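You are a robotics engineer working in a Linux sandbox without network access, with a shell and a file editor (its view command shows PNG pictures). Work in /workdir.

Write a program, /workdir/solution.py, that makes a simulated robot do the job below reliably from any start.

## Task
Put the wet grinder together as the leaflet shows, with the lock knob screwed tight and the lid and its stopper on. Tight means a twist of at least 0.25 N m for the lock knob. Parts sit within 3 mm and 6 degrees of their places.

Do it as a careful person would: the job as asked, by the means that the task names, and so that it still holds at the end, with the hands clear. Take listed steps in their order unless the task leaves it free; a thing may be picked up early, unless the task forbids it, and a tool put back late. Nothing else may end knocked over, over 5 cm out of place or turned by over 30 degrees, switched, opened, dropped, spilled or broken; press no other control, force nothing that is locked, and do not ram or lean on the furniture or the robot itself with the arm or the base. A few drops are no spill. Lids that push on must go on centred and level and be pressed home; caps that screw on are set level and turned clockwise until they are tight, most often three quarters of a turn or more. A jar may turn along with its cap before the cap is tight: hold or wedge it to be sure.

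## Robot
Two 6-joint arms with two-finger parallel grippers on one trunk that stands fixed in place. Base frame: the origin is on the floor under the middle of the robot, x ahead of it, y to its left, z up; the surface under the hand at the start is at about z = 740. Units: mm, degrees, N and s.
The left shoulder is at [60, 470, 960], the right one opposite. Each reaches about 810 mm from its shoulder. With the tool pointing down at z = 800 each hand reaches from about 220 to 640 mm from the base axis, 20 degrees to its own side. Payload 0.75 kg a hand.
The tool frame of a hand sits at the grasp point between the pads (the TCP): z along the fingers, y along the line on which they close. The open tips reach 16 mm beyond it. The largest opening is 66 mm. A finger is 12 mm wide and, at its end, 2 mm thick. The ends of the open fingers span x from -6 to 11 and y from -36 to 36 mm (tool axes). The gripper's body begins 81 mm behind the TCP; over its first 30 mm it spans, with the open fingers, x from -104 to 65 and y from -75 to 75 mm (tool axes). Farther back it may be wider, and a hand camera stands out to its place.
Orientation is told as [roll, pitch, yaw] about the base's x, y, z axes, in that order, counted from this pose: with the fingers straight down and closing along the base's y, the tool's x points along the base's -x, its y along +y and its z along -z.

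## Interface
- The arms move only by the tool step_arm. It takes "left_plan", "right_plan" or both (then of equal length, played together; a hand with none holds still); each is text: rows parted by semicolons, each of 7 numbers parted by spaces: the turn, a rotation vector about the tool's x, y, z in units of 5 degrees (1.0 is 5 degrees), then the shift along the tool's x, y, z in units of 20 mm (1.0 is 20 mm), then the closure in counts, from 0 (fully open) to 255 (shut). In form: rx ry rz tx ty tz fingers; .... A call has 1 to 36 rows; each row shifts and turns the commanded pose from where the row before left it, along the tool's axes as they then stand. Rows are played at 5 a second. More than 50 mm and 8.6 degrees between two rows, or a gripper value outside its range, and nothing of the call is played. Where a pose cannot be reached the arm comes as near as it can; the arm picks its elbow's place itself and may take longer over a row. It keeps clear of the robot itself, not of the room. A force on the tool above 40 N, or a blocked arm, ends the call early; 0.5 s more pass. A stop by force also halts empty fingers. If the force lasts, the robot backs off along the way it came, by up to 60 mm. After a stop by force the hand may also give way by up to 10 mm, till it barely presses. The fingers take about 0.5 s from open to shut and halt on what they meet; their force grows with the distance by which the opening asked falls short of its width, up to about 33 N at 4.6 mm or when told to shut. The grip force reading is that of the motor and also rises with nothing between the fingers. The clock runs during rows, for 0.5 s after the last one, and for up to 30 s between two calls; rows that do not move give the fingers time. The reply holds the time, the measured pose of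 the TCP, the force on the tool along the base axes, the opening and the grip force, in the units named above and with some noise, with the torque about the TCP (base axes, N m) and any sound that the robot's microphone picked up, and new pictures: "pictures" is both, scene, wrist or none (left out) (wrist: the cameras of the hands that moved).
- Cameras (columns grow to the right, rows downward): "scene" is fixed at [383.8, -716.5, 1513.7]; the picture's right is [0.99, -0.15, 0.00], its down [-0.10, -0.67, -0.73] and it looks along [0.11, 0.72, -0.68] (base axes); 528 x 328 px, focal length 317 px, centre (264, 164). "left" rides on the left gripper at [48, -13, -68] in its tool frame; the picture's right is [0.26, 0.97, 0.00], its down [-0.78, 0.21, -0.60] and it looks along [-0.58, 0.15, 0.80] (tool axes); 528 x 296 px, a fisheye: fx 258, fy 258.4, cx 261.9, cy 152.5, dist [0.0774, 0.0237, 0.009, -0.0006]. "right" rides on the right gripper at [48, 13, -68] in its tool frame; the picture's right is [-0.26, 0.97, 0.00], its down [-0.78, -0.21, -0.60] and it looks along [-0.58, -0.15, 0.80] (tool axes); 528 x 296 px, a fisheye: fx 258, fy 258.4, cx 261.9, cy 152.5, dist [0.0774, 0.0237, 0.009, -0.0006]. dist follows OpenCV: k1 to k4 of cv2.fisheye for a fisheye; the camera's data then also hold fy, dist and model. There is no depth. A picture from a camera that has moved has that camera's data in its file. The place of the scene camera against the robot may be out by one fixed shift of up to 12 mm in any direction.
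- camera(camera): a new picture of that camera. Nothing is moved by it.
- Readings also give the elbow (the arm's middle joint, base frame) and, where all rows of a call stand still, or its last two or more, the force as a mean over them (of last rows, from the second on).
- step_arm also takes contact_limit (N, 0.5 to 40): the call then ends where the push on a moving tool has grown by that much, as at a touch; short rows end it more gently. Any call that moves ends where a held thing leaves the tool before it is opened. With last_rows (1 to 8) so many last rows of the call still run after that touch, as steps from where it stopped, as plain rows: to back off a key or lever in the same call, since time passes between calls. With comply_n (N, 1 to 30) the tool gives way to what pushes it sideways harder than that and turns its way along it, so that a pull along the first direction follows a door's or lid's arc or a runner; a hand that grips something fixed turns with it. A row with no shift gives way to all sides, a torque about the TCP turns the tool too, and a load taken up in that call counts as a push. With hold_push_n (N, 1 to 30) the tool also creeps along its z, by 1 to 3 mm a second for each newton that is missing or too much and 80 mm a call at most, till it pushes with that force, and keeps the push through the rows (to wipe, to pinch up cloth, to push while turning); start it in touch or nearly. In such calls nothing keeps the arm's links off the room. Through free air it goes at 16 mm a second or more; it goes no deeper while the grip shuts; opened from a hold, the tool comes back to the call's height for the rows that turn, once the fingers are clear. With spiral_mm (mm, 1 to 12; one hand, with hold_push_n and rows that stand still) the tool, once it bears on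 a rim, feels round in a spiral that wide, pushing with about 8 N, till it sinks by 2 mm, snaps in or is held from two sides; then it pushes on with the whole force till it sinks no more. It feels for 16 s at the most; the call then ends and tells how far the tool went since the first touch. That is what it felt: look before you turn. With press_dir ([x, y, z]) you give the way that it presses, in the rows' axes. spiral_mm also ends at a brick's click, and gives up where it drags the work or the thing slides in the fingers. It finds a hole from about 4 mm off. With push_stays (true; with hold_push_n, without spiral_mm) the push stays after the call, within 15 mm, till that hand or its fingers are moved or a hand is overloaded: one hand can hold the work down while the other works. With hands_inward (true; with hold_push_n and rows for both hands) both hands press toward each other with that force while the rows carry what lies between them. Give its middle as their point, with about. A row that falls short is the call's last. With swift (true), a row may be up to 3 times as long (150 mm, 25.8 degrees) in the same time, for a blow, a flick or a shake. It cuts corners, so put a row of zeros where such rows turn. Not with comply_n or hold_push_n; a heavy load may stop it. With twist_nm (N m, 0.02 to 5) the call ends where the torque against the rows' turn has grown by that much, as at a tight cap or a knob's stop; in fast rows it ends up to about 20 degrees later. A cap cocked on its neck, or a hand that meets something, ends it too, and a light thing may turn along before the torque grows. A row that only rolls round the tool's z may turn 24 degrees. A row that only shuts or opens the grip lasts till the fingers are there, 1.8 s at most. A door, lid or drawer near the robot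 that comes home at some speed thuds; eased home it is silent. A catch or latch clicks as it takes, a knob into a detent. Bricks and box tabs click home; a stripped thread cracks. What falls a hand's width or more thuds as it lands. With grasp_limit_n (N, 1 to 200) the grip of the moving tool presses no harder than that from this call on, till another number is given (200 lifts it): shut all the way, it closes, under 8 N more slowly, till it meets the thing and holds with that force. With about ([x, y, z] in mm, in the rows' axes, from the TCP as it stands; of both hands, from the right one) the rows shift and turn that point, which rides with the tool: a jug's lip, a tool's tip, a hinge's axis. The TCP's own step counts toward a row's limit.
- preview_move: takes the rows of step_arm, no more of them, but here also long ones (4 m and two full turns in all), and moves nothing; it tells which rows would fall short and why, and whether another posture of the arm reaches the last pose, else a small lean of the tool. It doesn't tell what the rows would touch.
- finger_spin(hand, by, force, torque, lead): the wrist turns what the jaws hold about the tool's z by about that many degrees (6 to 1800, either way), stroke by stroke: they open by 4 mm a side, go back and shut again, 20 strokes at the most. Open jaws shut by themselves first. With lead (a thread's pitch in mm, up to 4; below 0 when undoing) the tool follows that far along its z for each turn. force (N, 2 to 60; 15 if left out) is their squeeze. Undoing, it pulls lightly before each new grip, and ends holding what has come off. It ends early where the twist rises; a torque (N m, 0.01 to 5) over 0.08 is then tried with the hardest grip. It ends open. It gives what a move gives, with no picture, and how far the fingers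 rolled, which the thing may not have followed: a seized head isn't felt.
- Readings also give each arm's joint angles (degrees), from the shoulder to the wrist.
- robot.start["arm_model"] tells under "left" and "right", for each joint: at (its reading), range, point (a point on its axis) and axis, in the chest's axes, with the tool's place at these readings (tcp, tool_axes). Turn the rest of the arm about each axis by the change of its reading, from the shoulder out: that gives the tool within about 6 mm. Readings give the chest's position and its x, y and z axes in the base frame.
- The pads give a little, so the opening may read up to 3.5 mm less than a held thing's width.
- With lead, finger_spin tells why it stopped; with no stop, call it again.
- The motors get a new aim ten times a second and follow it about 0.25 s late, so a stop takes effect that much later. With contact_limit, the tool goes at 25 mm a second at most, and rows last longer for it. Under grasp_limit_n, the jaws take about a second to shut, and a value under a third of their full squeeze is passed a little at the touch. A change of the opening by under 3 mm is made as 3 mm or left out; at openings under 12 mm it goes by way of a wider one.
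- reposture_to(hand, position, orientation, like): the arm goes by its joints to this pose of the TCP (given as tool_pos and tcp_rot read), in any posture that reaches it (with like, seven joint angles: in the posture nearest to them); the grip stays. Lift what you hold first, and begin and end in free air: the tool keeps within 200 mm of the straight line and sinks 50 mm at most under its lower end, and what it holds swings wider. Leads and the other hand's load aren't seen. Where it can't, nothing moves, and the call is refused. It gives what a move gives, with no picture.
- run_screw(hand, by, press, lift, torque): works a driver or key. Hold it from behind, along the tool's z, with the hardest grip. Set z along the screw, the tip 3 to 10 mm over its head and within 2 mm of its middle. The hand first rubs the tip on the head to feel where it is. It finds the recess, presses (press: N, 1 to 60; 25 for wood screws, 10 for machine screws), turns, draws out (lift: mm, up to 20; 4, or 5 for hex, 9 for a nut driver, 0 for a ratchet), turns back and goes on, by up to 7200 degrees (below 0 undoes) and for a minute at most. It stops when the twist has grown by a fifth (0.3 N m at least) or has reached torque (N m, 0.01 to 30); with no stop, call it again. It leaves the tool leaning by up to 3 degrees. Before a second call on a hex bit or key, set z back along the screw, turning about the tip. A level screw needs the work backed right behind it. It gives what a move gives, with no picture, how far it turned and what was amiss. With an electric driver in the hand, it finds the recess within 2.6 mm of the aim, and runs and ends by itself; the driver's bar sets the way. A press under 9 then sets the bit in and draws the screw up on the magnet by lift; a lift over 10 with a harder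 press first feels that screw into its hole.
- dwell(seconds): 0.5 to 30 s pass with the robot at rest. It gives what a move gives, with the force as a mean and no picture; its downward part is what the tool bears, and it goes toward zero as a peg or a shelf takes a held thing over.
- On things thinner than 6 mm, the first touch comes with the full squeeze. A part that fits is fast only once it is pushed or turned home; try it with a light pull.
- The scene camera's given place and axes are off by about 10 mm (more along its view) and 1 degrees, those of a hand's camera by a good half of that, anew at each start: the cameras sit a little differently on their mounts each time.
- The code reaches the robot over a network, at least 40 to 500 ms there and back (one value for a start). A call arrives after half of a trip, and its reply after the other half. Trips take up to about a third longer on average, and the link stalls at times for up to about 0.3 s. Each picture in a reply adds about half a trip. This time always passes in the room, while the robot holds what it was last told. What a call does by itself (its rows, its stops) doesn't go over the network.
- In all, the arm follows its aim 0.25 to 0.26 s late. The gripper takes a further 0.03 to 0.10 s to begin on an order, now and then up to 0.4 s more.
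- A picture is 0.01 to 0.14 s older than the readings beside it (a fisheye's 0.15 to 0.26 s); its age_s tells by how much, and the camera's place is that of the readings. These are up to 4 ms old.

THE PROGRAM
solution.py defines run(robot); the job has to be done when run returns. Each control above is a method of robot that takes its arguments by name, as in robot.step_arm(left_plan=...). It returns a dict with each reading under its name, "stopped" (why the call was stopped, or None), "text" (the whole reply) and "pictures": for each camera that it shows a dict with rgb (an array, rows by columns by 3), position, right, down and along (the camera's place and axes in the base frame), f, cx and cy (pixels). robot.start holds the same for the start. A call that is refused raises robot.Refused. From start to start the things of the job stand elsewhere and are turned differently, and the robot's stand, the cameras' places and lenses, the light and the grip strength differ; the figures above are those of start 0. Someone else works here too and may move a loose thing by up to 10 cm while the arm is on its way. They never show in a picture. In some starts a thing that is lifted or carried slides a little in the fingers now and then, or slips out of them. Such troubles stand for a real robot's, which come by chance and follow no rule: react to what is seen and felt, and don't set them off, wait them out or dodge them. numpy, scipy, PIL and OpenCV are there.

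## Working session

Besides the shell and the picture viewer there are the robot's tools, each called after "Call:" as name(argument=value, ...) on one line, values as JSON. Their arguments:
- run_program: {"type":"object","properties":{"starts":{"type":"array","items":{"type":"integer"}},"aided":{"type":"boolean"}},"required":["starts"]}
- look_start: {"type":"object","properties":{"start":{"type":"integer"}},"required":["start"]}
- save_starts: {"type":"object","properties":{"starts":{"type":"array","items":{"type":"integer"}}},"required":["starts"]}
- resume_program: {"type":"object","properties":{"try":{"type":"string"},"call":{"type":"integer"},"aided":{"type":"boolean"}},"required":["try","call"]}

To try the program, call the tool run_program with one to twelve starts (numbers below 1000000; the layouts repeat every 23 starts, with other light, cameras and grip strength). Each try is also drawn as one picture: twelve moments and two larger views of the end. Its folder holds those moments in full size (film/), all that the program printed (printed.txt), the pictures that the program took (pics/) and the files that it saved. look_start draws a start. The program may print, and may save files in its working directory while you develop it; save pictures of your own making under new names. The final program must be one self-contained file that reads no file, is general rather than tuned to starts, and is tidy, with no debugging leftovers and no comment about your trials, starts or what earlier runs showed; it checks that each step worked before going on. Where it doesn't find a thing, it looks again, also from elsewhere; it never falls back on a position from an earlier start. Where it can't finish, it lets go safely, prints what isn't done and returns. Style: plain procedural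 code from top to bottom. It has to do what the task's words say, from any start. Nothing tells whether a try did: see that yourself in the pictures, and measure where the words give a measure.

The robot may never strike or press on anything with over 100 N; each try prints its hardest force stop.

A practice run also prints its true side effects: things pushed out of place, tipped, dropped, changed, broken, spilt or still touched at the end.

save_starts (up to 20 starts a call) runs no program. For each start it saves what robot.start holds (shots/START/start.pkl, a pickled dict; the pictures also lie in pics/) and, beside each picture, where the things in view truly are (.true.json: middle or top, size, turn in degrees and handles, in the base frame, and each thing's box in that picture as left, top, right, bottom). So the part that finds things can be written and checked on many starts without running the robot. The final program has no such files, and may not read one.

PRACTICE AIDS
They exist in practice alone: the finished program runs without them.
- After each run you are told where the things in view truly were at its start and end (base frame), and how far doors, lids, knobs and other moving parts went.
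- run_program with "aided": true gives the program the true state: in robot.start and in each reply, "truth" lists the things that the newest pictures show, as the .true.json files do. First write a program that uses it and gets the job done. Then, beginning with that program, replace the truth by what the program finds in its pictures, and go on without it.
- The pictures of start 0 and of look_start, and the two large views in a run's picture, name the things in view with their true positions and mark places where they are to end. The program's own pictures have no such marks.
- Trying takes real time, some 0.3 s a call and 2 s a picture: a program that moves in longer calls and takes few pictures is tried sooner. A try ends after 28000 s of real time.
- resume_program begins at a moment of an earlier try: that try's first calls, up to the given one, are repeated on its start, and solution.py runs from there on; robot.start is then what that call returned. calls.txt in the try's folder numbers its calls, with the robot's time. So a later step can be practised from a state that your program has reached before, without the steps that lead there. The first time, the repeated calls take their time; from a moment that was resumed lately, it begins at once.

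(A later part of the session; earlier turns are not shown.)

Call:
run_program(starts=[322,323,324,325,326,327,328,329,330,331,332,333])

```text
start 322: the program ran to its end; ended at 1529 s after 1103 calls; force stops 0; side effects: none; picture: runs/045_start322/film.png
truly, at the start (base frame, mm): grinder base middle [500.0, 86.0, 875.0], turned -76.0 degrees; grinder drum middle [390.0, 421.0, 795.0], turned 86.0 degrees; roller holder middle [680.0, -166.0, 771.0], turned 92.0 degrees; stone roller middle [419.0, -137.0, 782.0], turned -90.0 degrees; batter wiper middle [390.0, -368.0, 785.0], turned -90.0 degrees; stone roller middle [419.0, -242.0, 782.0], turned -90.0 degrees; batter wiper middle [450.0, -368.0, 785.0], turned -90.0 degrees; pressure plate middle [576.0, -198.0, 756.0], turned 180.0 degrees; buffer ring middle [736.0, -302.0, 746.0], turned -155.0 degrees; grinder lid middle [645.0, 496.0, 792.0], turned 73.0 degrees; lid stopper middle [508.0, -305.0, 763.0], turned 90.0 degrees; lock knob middle [643.0, -360.0, 752.0], turned 77.0 degrees; draining board middle [490.0, -260.0, 751.0], turned -90.0 degrees
truly, at the end (base frame, mm): grinder base middle [442.0, 143.0, 875.0], turned -90.0 degrees; grinder drum middle [445.0, 142.0, 925.0], turned 23.0 degrees; roller holder middle [445.0, 142.0, 938.0], turned -88.0 degrees; stone roller middle [443.0, 193.0, 927.0], turned 93.0 degrees; batter wiper middle [387.0, 141.0, 931.0], turned -179.0 degrees; stone roller middle [446.0, 90.0, 928.0], turned -87.0 degrees; batter wiper middle [503.0, 142.0, 931.0], turned 1.0 degrees; pressure plate middle [444.0, 143.0, 977.0], turned -151.0 degrees; grinder lid middle [446.0, 142.0, 1010.0], turned 4.0 degrees; lid stopper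 middle [447.0, 141.0, 1059.0], turned 106.0 degrees; lock knob middle [444.0, 143.0, 1009.0], turned -129.0 degrees; draining board middle [510.0, 414.0, 744.0], turned -94.0 degrees; draining board middle [490.0, -260.0, 751.0], turned -90.0 degrees; lunch carrier leaflet middle [-40.0, 691.0, 1113.0], turned 0.0 degrees
The drum is on.
The holder is on.
The roller 1 is on.
The roller 2 is on.
The wiper 1 is on.
The wiper 2 is on.
The plate is on.
The ring is on.
The knob is on.
The lid is on.
The stopper is on.

start 323: the program ran to its end; ended at 2134 s after 1109 calls; force stops 0; side effects: none; picture: runs/045_start323/film.png
truly, at the start (base frame, mm): grinder base middle [518.0, 92.0, 875.0], turned 93.0 degrees; grinder drum middle [392.0, 411.0, 795.0], turned 83.0 degrees; roller holder middle [648.0, -122.0, 776.0], turned 15.0 degrees; stone roller middle [419.0, -137.0, 782.0], turned -90.0 degrees; batter wiper middle [390.0, -368.0, 785.0], turned -90.0 degrees; stone roller middle [419.0, -242.0, 782.0], turned -90.0 degrees; batter wiper middle [450.0, -368.0, 785.0], turned -90.0 degrees; pressure plate middle [650.0, -247.0, 752.0], turned -51.0 degrees; buffer ring middle [753.0, -295.0, 746.0], turned 17.0 degrees; grinder lid middle [632.0, 380.0, 792.0], turned 83.0 degrees; lid stopper middle [529.0, -329.0, 763.0], turned -163.0 degrees; lock knob middle [574.0, -400.0, 760.0], turned 34.0 degrees; draining board middle [511.0, 396.0, 744.0], turned -97.0 degrees; draining board middle [490.0, -260.0, 751.0], turned -90.0 degrees
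truly, at the end (base frame, mm): grinder base middle [441.0, 133.0, 875.0], turned 88.0 degrees; grinder drum middle [439.0, 133.0, 925.0], turned 128.0 degrees; roller holder middle [439.0, 133.0, 938.0], turned 87.0 degrees; stone roller middle [441.0, 185.0, 928.0], turned 88.0 degrees; batter wiper middle [381.0, 137.0, 931.0], turned 177.0 degrees; stone roller middle [436.0, 81.0, 927.0], turned -92.0 degrees; batter wiper middle [498.0, 131.0, 931.0], turned -2.0 degrees; pressure plate middle [439.0, 134.0, 977.0], turned 16.0 degrees; grinder lid middle [440.0, 133.0, 1010.0], turned 52.0 degrees; lid stopper middle [439.0, 133.0, 1059.0], turned 169.0 degrees; lock knob middle [439.0, 133.0, 1009.0], turned -177.0 degrees; draining board middle [511.0, 396.0, 744.0], turned -97.0 degrees; draining board middle [490.0, -260.0, 751.0], turned -90.0 degrees; lunch carrier leaflet middle [-40.0, 691.0, 1113.0], turned 0.0 degrees
truly, parts that move: second window handle turns from 0 (shut) to 90 (open) degrees: 0 at the start, 0 to 0 on the way, 0 at the end
Trouble: the drum slipped out of the left hand.
The drum is on.
The holder is on.
The roller 1 is on.
The roller 2 is on.
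The wiper 1 is on.
The wiper 2 is on.
The plate is on.
The ring is on.
The knob is on.
The lid is on.
The stopper is on.

start 324: the program ran to its end; ended at 1565 s after 1052 calls; force stops 0; side effects: none; picture: runs/045_start324/film.png
truly, at the start (base frame, mm): grinder base middle [457.0, 79.0, 875.0], turned 80.0 degrees; grinder drum middle [318.0, 416.0, 795.0], turned 73.0 degrees; roller holder middle [596.0, -125.0, 776.0], turned -3.0 degrees; stone roller middle [369.0, -137.0, 782.0], turned -90.0 degrees; batter wiper middle [340.0, -368.0, 785.0], turned -90.0 degrees; stone roller middle [369.0, -242.0, 782.0], turned -90.0 degrees; batter wiper middle [400.0, -368.0, 785.0], turned -90.0 degrees; pressure plate middle [659.0, -227.0, 748.0], turned -122.0 degrees; buffer ring middle [525.0, -119.0, 754.0], turned -97.0 degrees; grinder lid middle [598.0, 383.0, 792.0], turned 91.0 degrees; lid stopper middle [470.0, -260.0, 763.0], turned 11.0 degrees; lock knob middle [632.0, -353.0, 752.0], turned 16.0 degrees; draining board middle [440.0, -260.0, 751.0], turned -90.0 degrees; draining board middle [476.0, 380.0, 744.0], turned -89.0 degrees
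truly, at the end (base frame, mm): grinder base middle [419.0, 111.0, 875.0], turned 78.0 degrees; grinder drum middle [417.0, 111.0, 925.0], turned 103.0 degrees; roller holder middle [417.0, 111.0, 938.0], turned 78.0 degrees; stone roller middle [426.0, 161.0, 927.0], turned 80.0 degrees; batter wiper middle [473.0, 99.0, 931.0], turned -12.0 degrees; stone roller middle [405.0, 61.0, 928.0], turned -104.0 degrees; batter wiper middle [361.0, 123.0, 931.0], turned 168.0 degrees; pressure plate middle [416.0, 112.0, 977.0], turned 97.0 degrees; grinder lid middle [416.0, 112.0, 1010.0], turned 69.0 degrees; lid stopper middle [416.0, 113.0, 1059.0], turned -71.0 degrees; lock knob middle [417.0, 112.0, 1009.0], turned -105.0 degrees; draining board middle [476.0, 380.0, 744.0], turned -89.0 degrees; draining board middle [439.0, -260.0, 751.0], turned -90.0 degrees
The drum is on.
The holder is on.
The roller 1 is on.
The roller 2 is on.
The wiper 1 is on.
The wiper 2 is on.
The plate is on.
The ring is on.
The knob is on.
The lid is on.
The stopper is on.

start 325: the program ran to its end; ended at 1718 s after 1107 calls; force stops 0; side effects: none; picture: runs/045_start325/film.png
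truly, at the start (base frame, mm): grinder base middle [503.0, 125.0, 875.0], turned -90.0 degrees; grinder drum middle [383.0, 507.0, 795.0], turned 9.0 degrees; roller holder middle [690.0, -132.0, 771.0], turned -97.0 degrees; stone roller middle [419.0, -137.0, 782.0], turned -90.0 degrees; batter wiper middle [390.0, -368.0, 785.0], turned -90.0 degrees; stone roller middle [419.0, -242.0, 782.0], turned -90.0 degrees; batter wiper middle [450.0, -368.0, 785.0], turned -90.0 degrees; pressure plate middle [682.0, -236.0, 748.0], turned -90.0 degrees; buffer ring middle [544.0, -117.0, 754.0], turned -95.0 degrees; grinder lid middle [644.0, 400.0, 792.0], turned 85.0 degrees; lid stopper middle [506.0, -242.0, 763.0], turned 42.0 degrees; lock knob middle [528.0, -404.0, 760.0], turned 87.0 degrees; draining board middle [490.0, -260.0, 751.0], turned -90.0 degrees
truly, at the end (base frame, mm): grinder base middle [453.0, 156.0, 875.0], turned -92.0 degrees; grinder drum middle [456.0, 156.0, 925.0], turned -32.0 degrees; roller holder middle [456.0, 155.0, 938.0], turned 87.0 degrees; stone roller middle [457.0, 207.0, 928.0], turned 92.0 degrees; batter wiper middle [399.0, 159.0, 931.0], turned 177.0 degrees; stone roller middle [453.0, 104.0, 928.0], turned -93.0 degrees; batter wiper middle [514.0, 152.0, 931.0], turned -3.0 degrees; pressure plate middle [455.0, 157.0, 977.0], turned -42.0 degrees; grinder lid middle [457.0, 156.0, 1010.0], turned 51.0 degrees; lid stopper middle [457.0, 157.0, 1059.0], turned 31.0 degrees; lock knob middle [455.0, 156.0, 1009.0], turned -154.0 degrees; draining board middle [523.0, 411.0, 744.0], turned -95.0 degrees; draining board middle [490.0, -260.0, 751.0], turned -90.0 degrees; lunch carrier leaflet middle [-40.0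, 691.0, 1113.0], turned 0.0 degrees
The drum is on.
The holder is on.
The roller 1 is on.
The roller 2 is on.
The wiper 1 is on.
The wiper 2 is on.
The plate is on.
The ring is on.
The knob is on.
The lid is on.
The stopper is on.

start 326: the program ran to its end; ended at 1539 s after 1071 calls; force stops 0; side effects: none; picture: runs/045_start326/film.png
truly, at the start (base frame, mm): grinder base middle [532.0, 123.0, 875.0], turned -87.0 degrees; grinder drum middle [366.0, 504.0, 795.0], turned -35.0 degrees; roller holder middle [703.0, -151.0, 771.0], turned -119.0 degrees; stone roller middle [419.0, -137.0, 782.0], turned -90.0 degrees; batter wiper middle [390.0, -368.0, 785.0], turned -90.0 degrees; stone roller middle [419.0, -242.0, 782.0], turned -90.0 degrees; batter wiper middle [450.0, -368.0, 785.0], turned -90.0 degrees; pressure plate middle [613.0, -254.0, 756.0], turned 23.0 degrees; buffer ring middle [578.0, -89.0, 751.0], turned 1.0 degrees; grinder lid middle [646.0, 487.0, 792.0], turned -87.0 degrees; lid stopper middle [508.0, -305.0, 763.0], turned 90.0 degrees; lock knob middle [665.0, -402.0, 752.0], turned 58.0 degrees; draining board middle [490.0, -260.0, 751.0], turned -90.0 degrees; draining board middle [512.0, 408.0, 744.0], turned -90.0 degrees
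truly, at the end (base frame, mm): grinder base middle [447.0, 146.0, 875.0], turned -85.0 degrees; grinder drum middle [449.0, 147.0, 925.0], turned -97.0 degrees; roller holder middle [449.0, 146.0, 938.0], turned -79.0 degrees; stone roller middle [442.0, 197.0, 927.0], turned 96.0 degrees; batter wiper middle [392.0, 139.0, 931.0], turned -174.0 degrees; stone roller middle [461.0, 95.0, 927.0], turned -76.0 degrees; batter wiper middle [507.0, 153.0, 931.0], turned 7.0 degrees; pressure plate middle [449.0, 146.0, 977.0], turned 78.0 degrees; grinder lid middle [450.0, 146.0, 1010.0], turned -150.0 degrees; lid stopper middle [449.0, 146.0, 1059.0], turned 44.0 degrees; lock knob middle [449.0, 146.0, 1009.0], turned -150.0 degrees; draining board middle [512.0, 408.0, 744.0], turned -90.0 degrees; draining board middle [490.0, -260.0, 751.0], turned -90.0 degrees; lunch carrier leaflet middle [-40.0, 691.0, 1113.0], turned 0.0 degrees
The drum is on.
The holder is on.
The roller 1 is on.
The roller 2 is on.
The wiper 1 is on.
The wiper 2 is on.
The plate is on.
The ring is on.
The knob is on.
The lid is on.
The stopper is on.

start 327: the program ran to its end; ended at 1605 s after 1131 calls; force stops 0; side effects: none; picture: runs/045_start327/film.png
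truly, at the start (base frame, mm): grinder base middle [526.0, 119.0, 875.0], turned -83.0 degrees; grinder drum middle [387.0, 413.0, 795.0], turned 5.0 degrees; roller holder middle [667.0, -171.0, 771.0], turned -39.0 degrees; stone roller middle [419.0, -87.0, 782.0], turned -90.0 degrees; batter wiper middle [390.0, -318.0, 785.0], turned -90.0 degrees; stone roller middle [419.0, -192.0, 782.0], turned -90.0 degrees; batter wiper middle [450.0, -318.0, 785.0], turned -90.0 degrees; pressure plate middle [570.0, -138.0, 756.0], turned 179.0 degrees; buffer ring middle [663.0, -260.0, 746.0], turned -104.0 degrees; grinder lid middle [681.0, 541.0, 790.0], turned -138.0 degrees; lid stopper middle [509.0, -268.0, 763.0], turned -18.0 degrees; lock knob middle [515.0, -351.0, 760.0], turned 125.0 degrees; draining board middle [490.0, -210.0, 751.0], turned -90.0 degrees; draining board middle [508.0, 446.0, 744.0], turned -87.0 degrees
truly, at the end (base frame, mm): grinder base middle [472.0, 174.0, 875.0], turned -96.0 degrees; grinder drum middle [473.0, 174.0, 925.0], turned -35.0 degrees; roller holder middle [474.0, 174.0, 938.0], turned -95.0 degrees; stone roller middle [478.0, 225.0, 928.0], turned 85.0 degrees; batter wiper middle [416.0, 180.0, 931.0], turned 175.0 degrees; stone roller middle [469.0, 121.0, 927.0], turned -96.0 degrees; batter wiper middle [531.0, 168.0, 931.0], turned -5.0 degrees; pressure plate middle [473.0, 175.0, 977.0], turned 143.0 degrees; buffer ring middle [473.0, 174.0, 991.0], turned -17.0 degrees; grinder lid middle [473.0, 175.0, 1010.0], turned 166.0 degrees; lid stopper middle [473.0, 176.0, 1059.0], turned 7.0 degrees; lock knob middle [474.0, 174.0, 1009.0], turned -115.0 degrees; draining board middle [508.0, 446.0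, 744.0], turned -87.0 degrees; draining board middle [490.0, -210.0, 751.0], turned -90.0 degrees
The drum is on.
The holder is on.
The roller 1 is on.
The roller 2 is on.
The wiper 1 is on.
The wiper 2 is on.
The plate is on.
The ring is on.
The knob is on.
The lid is on.
The stopper is on.

start 328: the program ran to its end; ended at 1686 s after 1111 calls; force stops 0; side effects: none; picture: runs/045_start328/film.png
truly, at the start (base frame, mm): grinder base middle [475.0, 92.0, 875.0], turned -89.0 degrees; grinder drum middle [325.0, 378.0, 795.0], turned 76.0 degrees; roller holder middle [657.0, -142.0, 771.0], turned -111.0 degrees; stone roller middle [301.0, -102.0, 774.0], turned 103.0 degrees; batter wiper middle [364.0, -386.0, 785.0], turned -78.0 degrees; stone roller middle [366.0, -257.0, 782.0], turned -78.0 degrees; batter wiper middle [423.0, -374.0, 785.0], turned -78.0 degrees; pressure plate middle [519.0, -223.0, 756.0], turned 102.0 degrees; buffer ring middle [490.0, -92.0, 754.0], turned 35.0 degrees; grinder lid middle [635.0, 464.0, 791.0], turned 117.0 degrees; lid stopper middle [467.0, -300.0, 763.0], turned 102.0 degrees; lock knob middle [560.0, -341.0, 760.0], turned 173.0 degrees; draining board middle [460.0, 393.0, 744.0], turned -90.0 degrees; draining board middle [440.0, -260.0, 751.0], turned -78.0 degrees
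truly, at the end (base frame, mm): grinder base middle [431.0, 128.0, 875.0], turned -99.0 degrees; grinder drum middle [432.0, 127.0, 925.0], turned 105.0 degrees; roller holder middle [432.0, 127.0, 938.0], turned -99.0 degrees; stone roller middle [440.0, 177.0, 928.0], turned 81.0 degrees; batter wiper middle [375.0, 137.0, 931.0], turned 170.0 degrees; stone roller middle [422.0, 76.0, 928.0], turned -102.0 degrees; batter wiper middle [489.0, 118.0, 931.0], turned -9.0 degrees; pressure plate middle [432.0, 128.0, 977.0], turned 162.0 degrees; grinder lid middle [432.0, 126.0, 1010.0], turned 59.0 degrees; lid stopper middle [432.0, 127.0, 1059.0], turned 117.0 degrees; lock knob middle [432.0, 127.0, 1009.0], turned 56.0 degrees; draining board middle [460.0, 393.0, 744.0], turned -90.0 degrees; draining board middle [440.0, -261.0, 751.0], turned -78.0 degrees
The drum is on.
The holder is on.
The roller 1 is on.
The roller 2 is on.
The wiper 1 is on.
The wiper 2 is on.
The plate is on.
The ring is on.
The knob is on.
Trouble: no free way for the left arm.
The lid is on.
The stopper is on.

start 329: the program ran to its end; ended at 1573 s after 1075 calls; force stops 0; side effects: none; picture: runs/045_start329/film.png
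truly, at the start (base frame, mm): grinder base middle [495.0, 104.0, 875.0], turned -91.0 degrees; grinder drum middle [394.0, 391.0, 795.0], turned 99.0 degrees; roller holder middle [644.0, -141.0, 776.0], turned 39.0 degrees; stone roller middle [419.0, -137.0, 782.0], turned -90.0 degrees; batter wiper middle [390.0, -368.0, 785.0], turned -90.0 degrees; stone roller middle [419.0, -242.0, 782.0], turned -90.0 degrees; batter wiper middle [450.0, -368.0, 785.0], turned -90.0 degrees; pressure plate middle [575.0, -240.0, 756.0], turned 90.0 degrees; buffer ring middle [509.0, -76.0, 746.0], turned 39.0 degrees; grinder lid middle [634.0, 428.0, 792.0], turned 99.0 degrees; lid stopper middle [508.0, -305.0, 763.0], turned 90.0 degrees; lock knob middle [668.0, -373.0, 752.0], turned 117.0 degrees; draining board middle [490.0, -260.0, 751.0], turned -90.0 degrees
truly, at the end (base frame, mm): grinder base middle [410.0, 122.0, 875.0], turned -96.0 degrees; grinder drum middle [413.0, 121.0, 925.0], turned 63.0 degrees; roller holder middle [411.0, 121.0, 938.0], turned 85.0 degrees; stone roller middle [415.0, 173.0, 928.0], turned 86.0 degrees; batter wiper middle [355.0, 126.0, 931.0], turned 174.0 degrees; stone roller middle [406.0, 71.0, 927.0], turned -95.0 degrees; batter wiper middle [469.0, 116.0, 931.0], turned -5.0 degrees; pressure plate middle [412.0, 122.0, 977.0], turned -167.0 degrees; buffer ring middle [411.0, 121.0, 991.0], turned 103.0 degrees; grinder lid middle [412.0, 122.0, 1010.0], turned 42.0 degrees; lid stopper middle [412.0, 121.0, 1059.0], turned 115.0 degrees; lock knob middle [412.0, 121.0, 1009.0], turned 29.0 degrees; draining board middle [513.0, 409.0, 744.0], turned -81.0 degrees; draining board middle [490.0, -260.0, 751.0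], turned -90.0 degrees; lunch carrier leaflet middle [-40.0, 691.0, 1113.0], turned 0.0 degrees
truly, parts that move: second window handle turns from 0 (shut) to 90 (open) degrees: 0 at the start, 0 to 0 on the way, 0 at the end
The drum is on.
The holder is on.
The roller 1 is on.
The roller 2 is on.
The wiper 1 is on.
The wiper 2 is on.
The plate is on.
The ring is on.
The knob is on.
The lid is on.
The stopper is on.

start 330: the program ran to its end; ended at 1832 s after 1131 calls; force stops 0; side effects: none; picture: runs/045_start330/film.png
truly, at the start (base frame, mm): grinder base middle [531.0, 126.0, 875.0], turned 177.0 degrees; grinder drum middle [380.0, 515.0, 795.0], turned -16.0 degrees; roller holder middle [721.0, -148.0, 771.0], turned -106.0 degrees; stone roller middle [419.0, -137.0, 782.0], turned -90.0 degrees; batter wiper middle [390.0, -368.0, 785.0], turned -90.0 degrees; stone roller middle [419.0, -242.0, 782.0], turned -90.0 degrees; batter wiper middle [450.0, -368.0, 785.0], turned -90.0 degrees; pressure plate middle [600.0, -218.0, 756.0], turned -148.0 degrees; buffer ring middle [623.0, -299.0, 754.0], turned -9.0 degrees; grinder lid middle [644.0, 428.0, 792.0], turned 89.0 degrees; lid stopper middle [508.0, -212.0, 763.0], turned -102.0 degrees; lock knob middle [752.0, -406.0, 752.0], turned -53.0 degrees; draining board middle [490.0, -260.0, 751.0], turned -90.0 degrees
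truly, at the end (base frame, mm): grinder base middle [464.0, 167.0, 875.0], turned 177.0 degrees; grinder drum middle [464.0, 166.0, 925.0], turned -78.0 degrees; roller holder middle [464.0, 165.0, 938.0], turned -1.0 degrees; stone roller middle [515.0, 165.0, 927.0], turned -1.0 degrees; batter wiper middle [466.0, 222.0, 931.0], turned 88.0 degrees; stone roller middle [412.0, 166.0, 927.0], turned -179.0 degrees; batter wiper middle [461.0, 107.0, 931.0], turned -93.0 degrees; pressure plate middle [463.0, 165.0, 977.0], turned -31.0 degrees; buffer ring middle [464.0, 165.0, 991.0], turned 105.0 degrees; grinder lid middle [465.0, 166.0, 1010.0], turned 46.0 degrees; lid stopper middle [465.0, 167.0, 1059.0], turned -101.0 degrees; lock knob middle [464.0, 165.0, 1009.0], turned 17.0 degrees; draining board middle [522.0, 430.0, 744.0], turned -91.0 degrees; draining board middle [490.0, -260.0, 751.0], turned -90.0 degrees; lunch carrier leaflet middle [-40.0, 691.0, 1113.0], turned 0.0 degrees
The drum is on.
The holder is on.
The roller 1 is on.
The roller 2 is on.
The wiper 1 is on.
The wiper 2 is on.
The plate is on.
The ring is on.
The knob is on.
Trouble: the lid slipped out of the left hand.
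The lid is on.
The stopper is on.

start 331: the program ran to its end; ended at 1577 s after 1091 calls; force stops 0; side effects: none; picture: runs/045_start331/film.png
truly, at the start (base frame, mm): grinder base middle [488.0, 110.0, 875.0], turned -89.0 degrees; grinder drum middle [368.0, 423.0, 795.0], turned 141.0 degrees; roller holder middle [708.0, -145.0, 771.0], turned -91.0 degrees; stone roller middle [419.0, -137.0, 782.0], turned -90.0 degrees; batter wiper middle [390.0, -368.0, 785.0], turned -90.0 degrees; stone roller middle [419.0, -242.0, 782.0], turned -90.0 degrees; batter wiper middle [450.0, -368.0, 785.0], turned -90.0 degrees; pressure plate middle [621.0, -248.0, 756.0], turned -129.0 degrees; buffer ring middle [507.0, -98.0, 754.0], turned -40.0 degrees; grinder lid middle [637.0, 390.0, 792.0], turned 85.0 degrees; lid stopper middle [497.0, -164.0, 763.0], turned -62.0 degrees; lock knob middle [531.0, -410.0, 760.0], turned -157.0 degrees; draining board middle [515.0, 401.0, 744.0], turned -95.0 degrees; draining board middle [490.0, -260.0, 751.0], turned -90.0 degrees
truly, at the end (base frame, mm): grinder base middle [441.0, 139.0, 875.0], turned -99.0 degrees; grinder drum middle [442.0, 139.0, 925.0], turned 70.0 degrees; roller holder middle [443.0, 138.0, 938.0], turned 82.0 degrees; stone roller middle [450.0, 188.0, 927.0], turned 82.0 degrees; batter wiper middle [386.0, 147.0, 931.0], turned 171.0 degrees; stone roller middle [435.0, 86.0, 927.0], turned -100.0 degrees; batter wiper middle [499.0, 130.0, 931.0], turned -8.0 degrees; pressure plate middle [442.0, 139.0, 977.0], turned -168.0 degrees; buffer ring middle [442.0, 139.0, 991.0], turned -16.0 degrees; grinder lid middle [443.0, 139.0, 1010.0], turned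 45.0 degrees; lid stopper middle [443.0, 139.0, 1059.0], turned -35.0 degrees; lock knob middle [443.0, 139.0, 1009.0], turned 1.0 degrees; draining board middle [515.0, 401.0, 744.0], turned -95.0 degrees; draining board middle [490.0, -260.0, 751.0], turned -90.0 degrees; lunch carrier leaflet middle [-40.0, 691.0, 1113.0], turned 0.0 degrees
truly, parts that move: second window handle turns from 0 (shut) to 90 (open) degrees: 0 at the start, 0 to 0 on the way, 0 at the end
The drum is on.
The holder is on.
The roller 1 is on.
The roller 2 is on.
The wiper 1 is on.
The wiper 2 is on.
The plate is on.
The ring is on.
The knob is on.
The lid is on.
The stopper is on.

start 332: the program ran to its end; ended at 1949 s after 1215 calls; force stops 0; side effects: none; picture: runs/045_start332/film.png
truly, at the start (base frame, mm): grinder base middle [479.0, 102.0, 875.0], turned -94.0 degrees; grinder drum middle [381.0, 450.0, 795.0], turned 103.0 degrees; roller holder middle [570.0, -124.0, 779.0], turned 52.0 degrees; stone roller middle [419.0, -137.0, 782.0], turned -90.0 degrees; batter wiper middle [390.0, -368.0, 785.0], turned -90.0 degrees; stone roller middle [419.0, -242.0, 782.0], turned -90.0 degrees; batter wiper middle [450.0, -368.0, 785.0], turned -90.0 degrees; pressure plate middle [679.0, -182.0, 748.0], turned -67.0 degrees; buffer ring middle [742.0, -285.0, 746.0], turned 118.0 degrees; grinder lid middle [679.0, 484.0, 791.0], turned 72.0 degrees; lid stopper middle [502.0, -261.0, 763.0], turned 76.0 degrees; lock knob middle [728.0, -397.0, 752.0], turned -47.0 degrees; draining board middle [490.0, -260.0, 751.0], turned -90.0 degrees; draining board middle [510.0, 410.0, 744.0], turned -90.0 degrees
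truly, at the end (base frame, mm): grinder base middle [431.0, 141.0, 875.0], turned -101.0 degrees; grinder drum middle [434.0, 140.0, 925.0], turned 68.0 degrees; roller holder middle [433.0, 140.0, 938.0], turned -100.0 degrees; stone roller middle [441.0, 190.0, 927.0], turned 80.0 degrees; batter wiper middle [376.0, 150.0, 931.0], turned 170.0 degrees; stone roller middle [424.0, 88.0, 928.0], turned -98.0 degrees; batter wiper middle [491.0, 129.0, 931.0], turned -10.0 degrees; pressure plate middle [433.0, 140.0, 977.0], turned 13.0 degrees; grinder lid middle [435.0, 140.0, 1010.0], turned 33.0 degrees; lid stopper middle [434.0, 140.0, 1059.0], turned 135.0 degrees; lock knob middle [433.0, 140.0, 1009.0], turned -124.0 degrees; draining board middle [510.0, 410.0, 744.0], turned -90.0 degrees; draining board middle [490.0, -260.0, 751.0], turned -90.0 degrees; lunch carrier leaflet middle [-40.0, 691.0, 1113.0], turned 0.0 degrees
The drum is on.
Trouble: the holder stays 4 mm too high.
The holder is on.
The roller 1 is on.
The roller 2 is on.
The wiper 1 is on.
The wiper 2 is on.
The plate is on.
The ring is on.
Trouble: the knob slipped out of the right hand.
The knob is on.
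Trouble: no free way for the left arm.
The lid is on.
The stopper is on.

start 333: the program ran to its end; ended at 1640 s after 1106 calls; force stops 0; side effects: none; picture: runs/045_start333/film.png
truly, at the start (base frame, mm): grinder base middle [494.0, 72.0, 875.0], turned -90.0 degrees; grinder drum middle [379.0, 378.0, 795.0], turned 47.0 degrees; roller holder middle [573.0, -186.0, 779.0], turned -149.0 degrees; stone roller middle [418.0, -129.0, 782.0], turned -90.0 degrees; batter wiper middle [389.0, -359.0, 785.0], turned -90.0 degrees; stone roller middle [417.0, -234.0, 782.0], turned -90.0 degrees; batter wiper middle [449.0, -360.0, 785.0], turned -90.0 degrees; pressure plate middle [682.0, -253.0, 748.0], turned 50.0 degrees; buffer ring middle [646.0, -86.0, 746.0], turned 164.0 degrees; grinder lid middle [649.0, 400.0, 792.0], turned 92.0 degrees; lid stopper middle [507.0, -297.0, 763.0], turned 90.0 degrees; lock knob middle [697.0, -370.0, 752.0], turned -160.0 degrees; draining board middle [528.0, 395.0, 744.0], turned -88.0 degrees; draining board middle [489.0, -252.0, 751.0], turned -90.0 degrees
truly, at the end (base frame, mm): grinder base middle [424.0, 125.0, 875.0], turned -102.0 degrees; grinder drum middle [426.0, 125.0, 925.0], turned -6.0 degrees; roller holder middle [426.0, 124.0, 938.0], turned -101.0 degrees; stone roller middle [436.0, 174.0, 927.0], turned 76.0 degrees; batter wiper middle [370.0, 135.0, 931.0], turned 168.0 degrees; stone roller middle [415.0, 73.0, 928.0], turned -104.0 degrees; batter wiper middle [483.0, 112.0, 931.0], turned -11.0 degrees; pressure plate middle [425.0, 125.0, 977.0], turned 108.0 degrees; buffer ring middle [425.0, 125.0, 991.0], turned -78.0 degrees; grinder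 lid middle [427.0, 125.0, 1010.0], turned 50.0 degrees; lid stopper middle [427.0, 126.0, 1059.0], turned 49.0 degrees; lock knob middle [426.0, 125.0, 1009.0], turned 22.0 degrees; draining board middle [528.0, 395.0, 744.0], turned -88.0 degrees; draining board middle [489.0, -252.0, 751.0], turned -90.0 degrees; lunch carrier leaflet middle [-40.0, 691.0, 1113.0], turned 0.0 degrees
truly, parts that move: second window handle turns from 0 (shut) to 90 (open) degrees: 0 at the start, 0 to 0 on the way, 0 at the end
The drum is on.
The holder is on.
The roller 1 is on.
The roller 2 is on.
The wiper 1 is on.
The wiper 2 is on.
The plate is on.
The ring is on.
The knob is on.
The lid is on.
The stopper is on.
```

View /workdir/runs/045_start332/film.png

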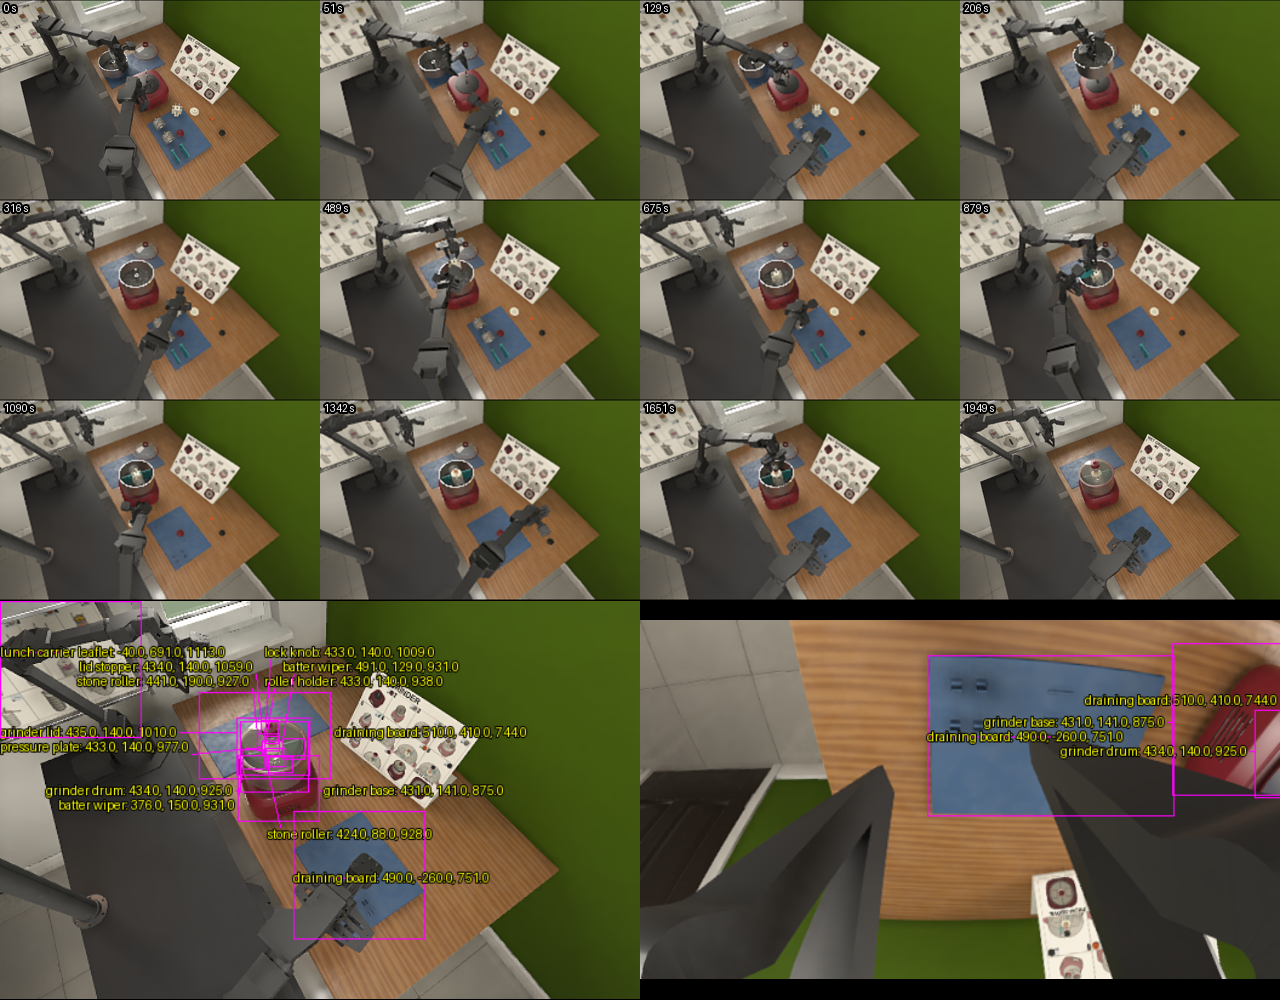

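```bash
cd /workdir; cp solution.py /tmp/solution_045.py; cp -r src /tmp/src_045; ls runs/045_start332 runs/045_start332/film; tail -5 runs/045_start332/calls.txt | cut -c1-200
```

```text
runs/045_start332:
calls.txt
film
film.png
pics
printed.txt
solution.py

runs/045_start332/film:
00_0s.png
01_51s.png
02_129s.png
03_206s.png
04_316s.png
05_489s.png
06_675s.png
07_879s.png
08_1090s.png
09_1342s.png
10_1651s.png
11_1949s.png
1210 1939.7 s step_arm
1211 1940.8 s reposture_to
1212 1943.4 s step_arm
1213 1944.4 s reposture_to
1214 1948.4 s step_arm
```

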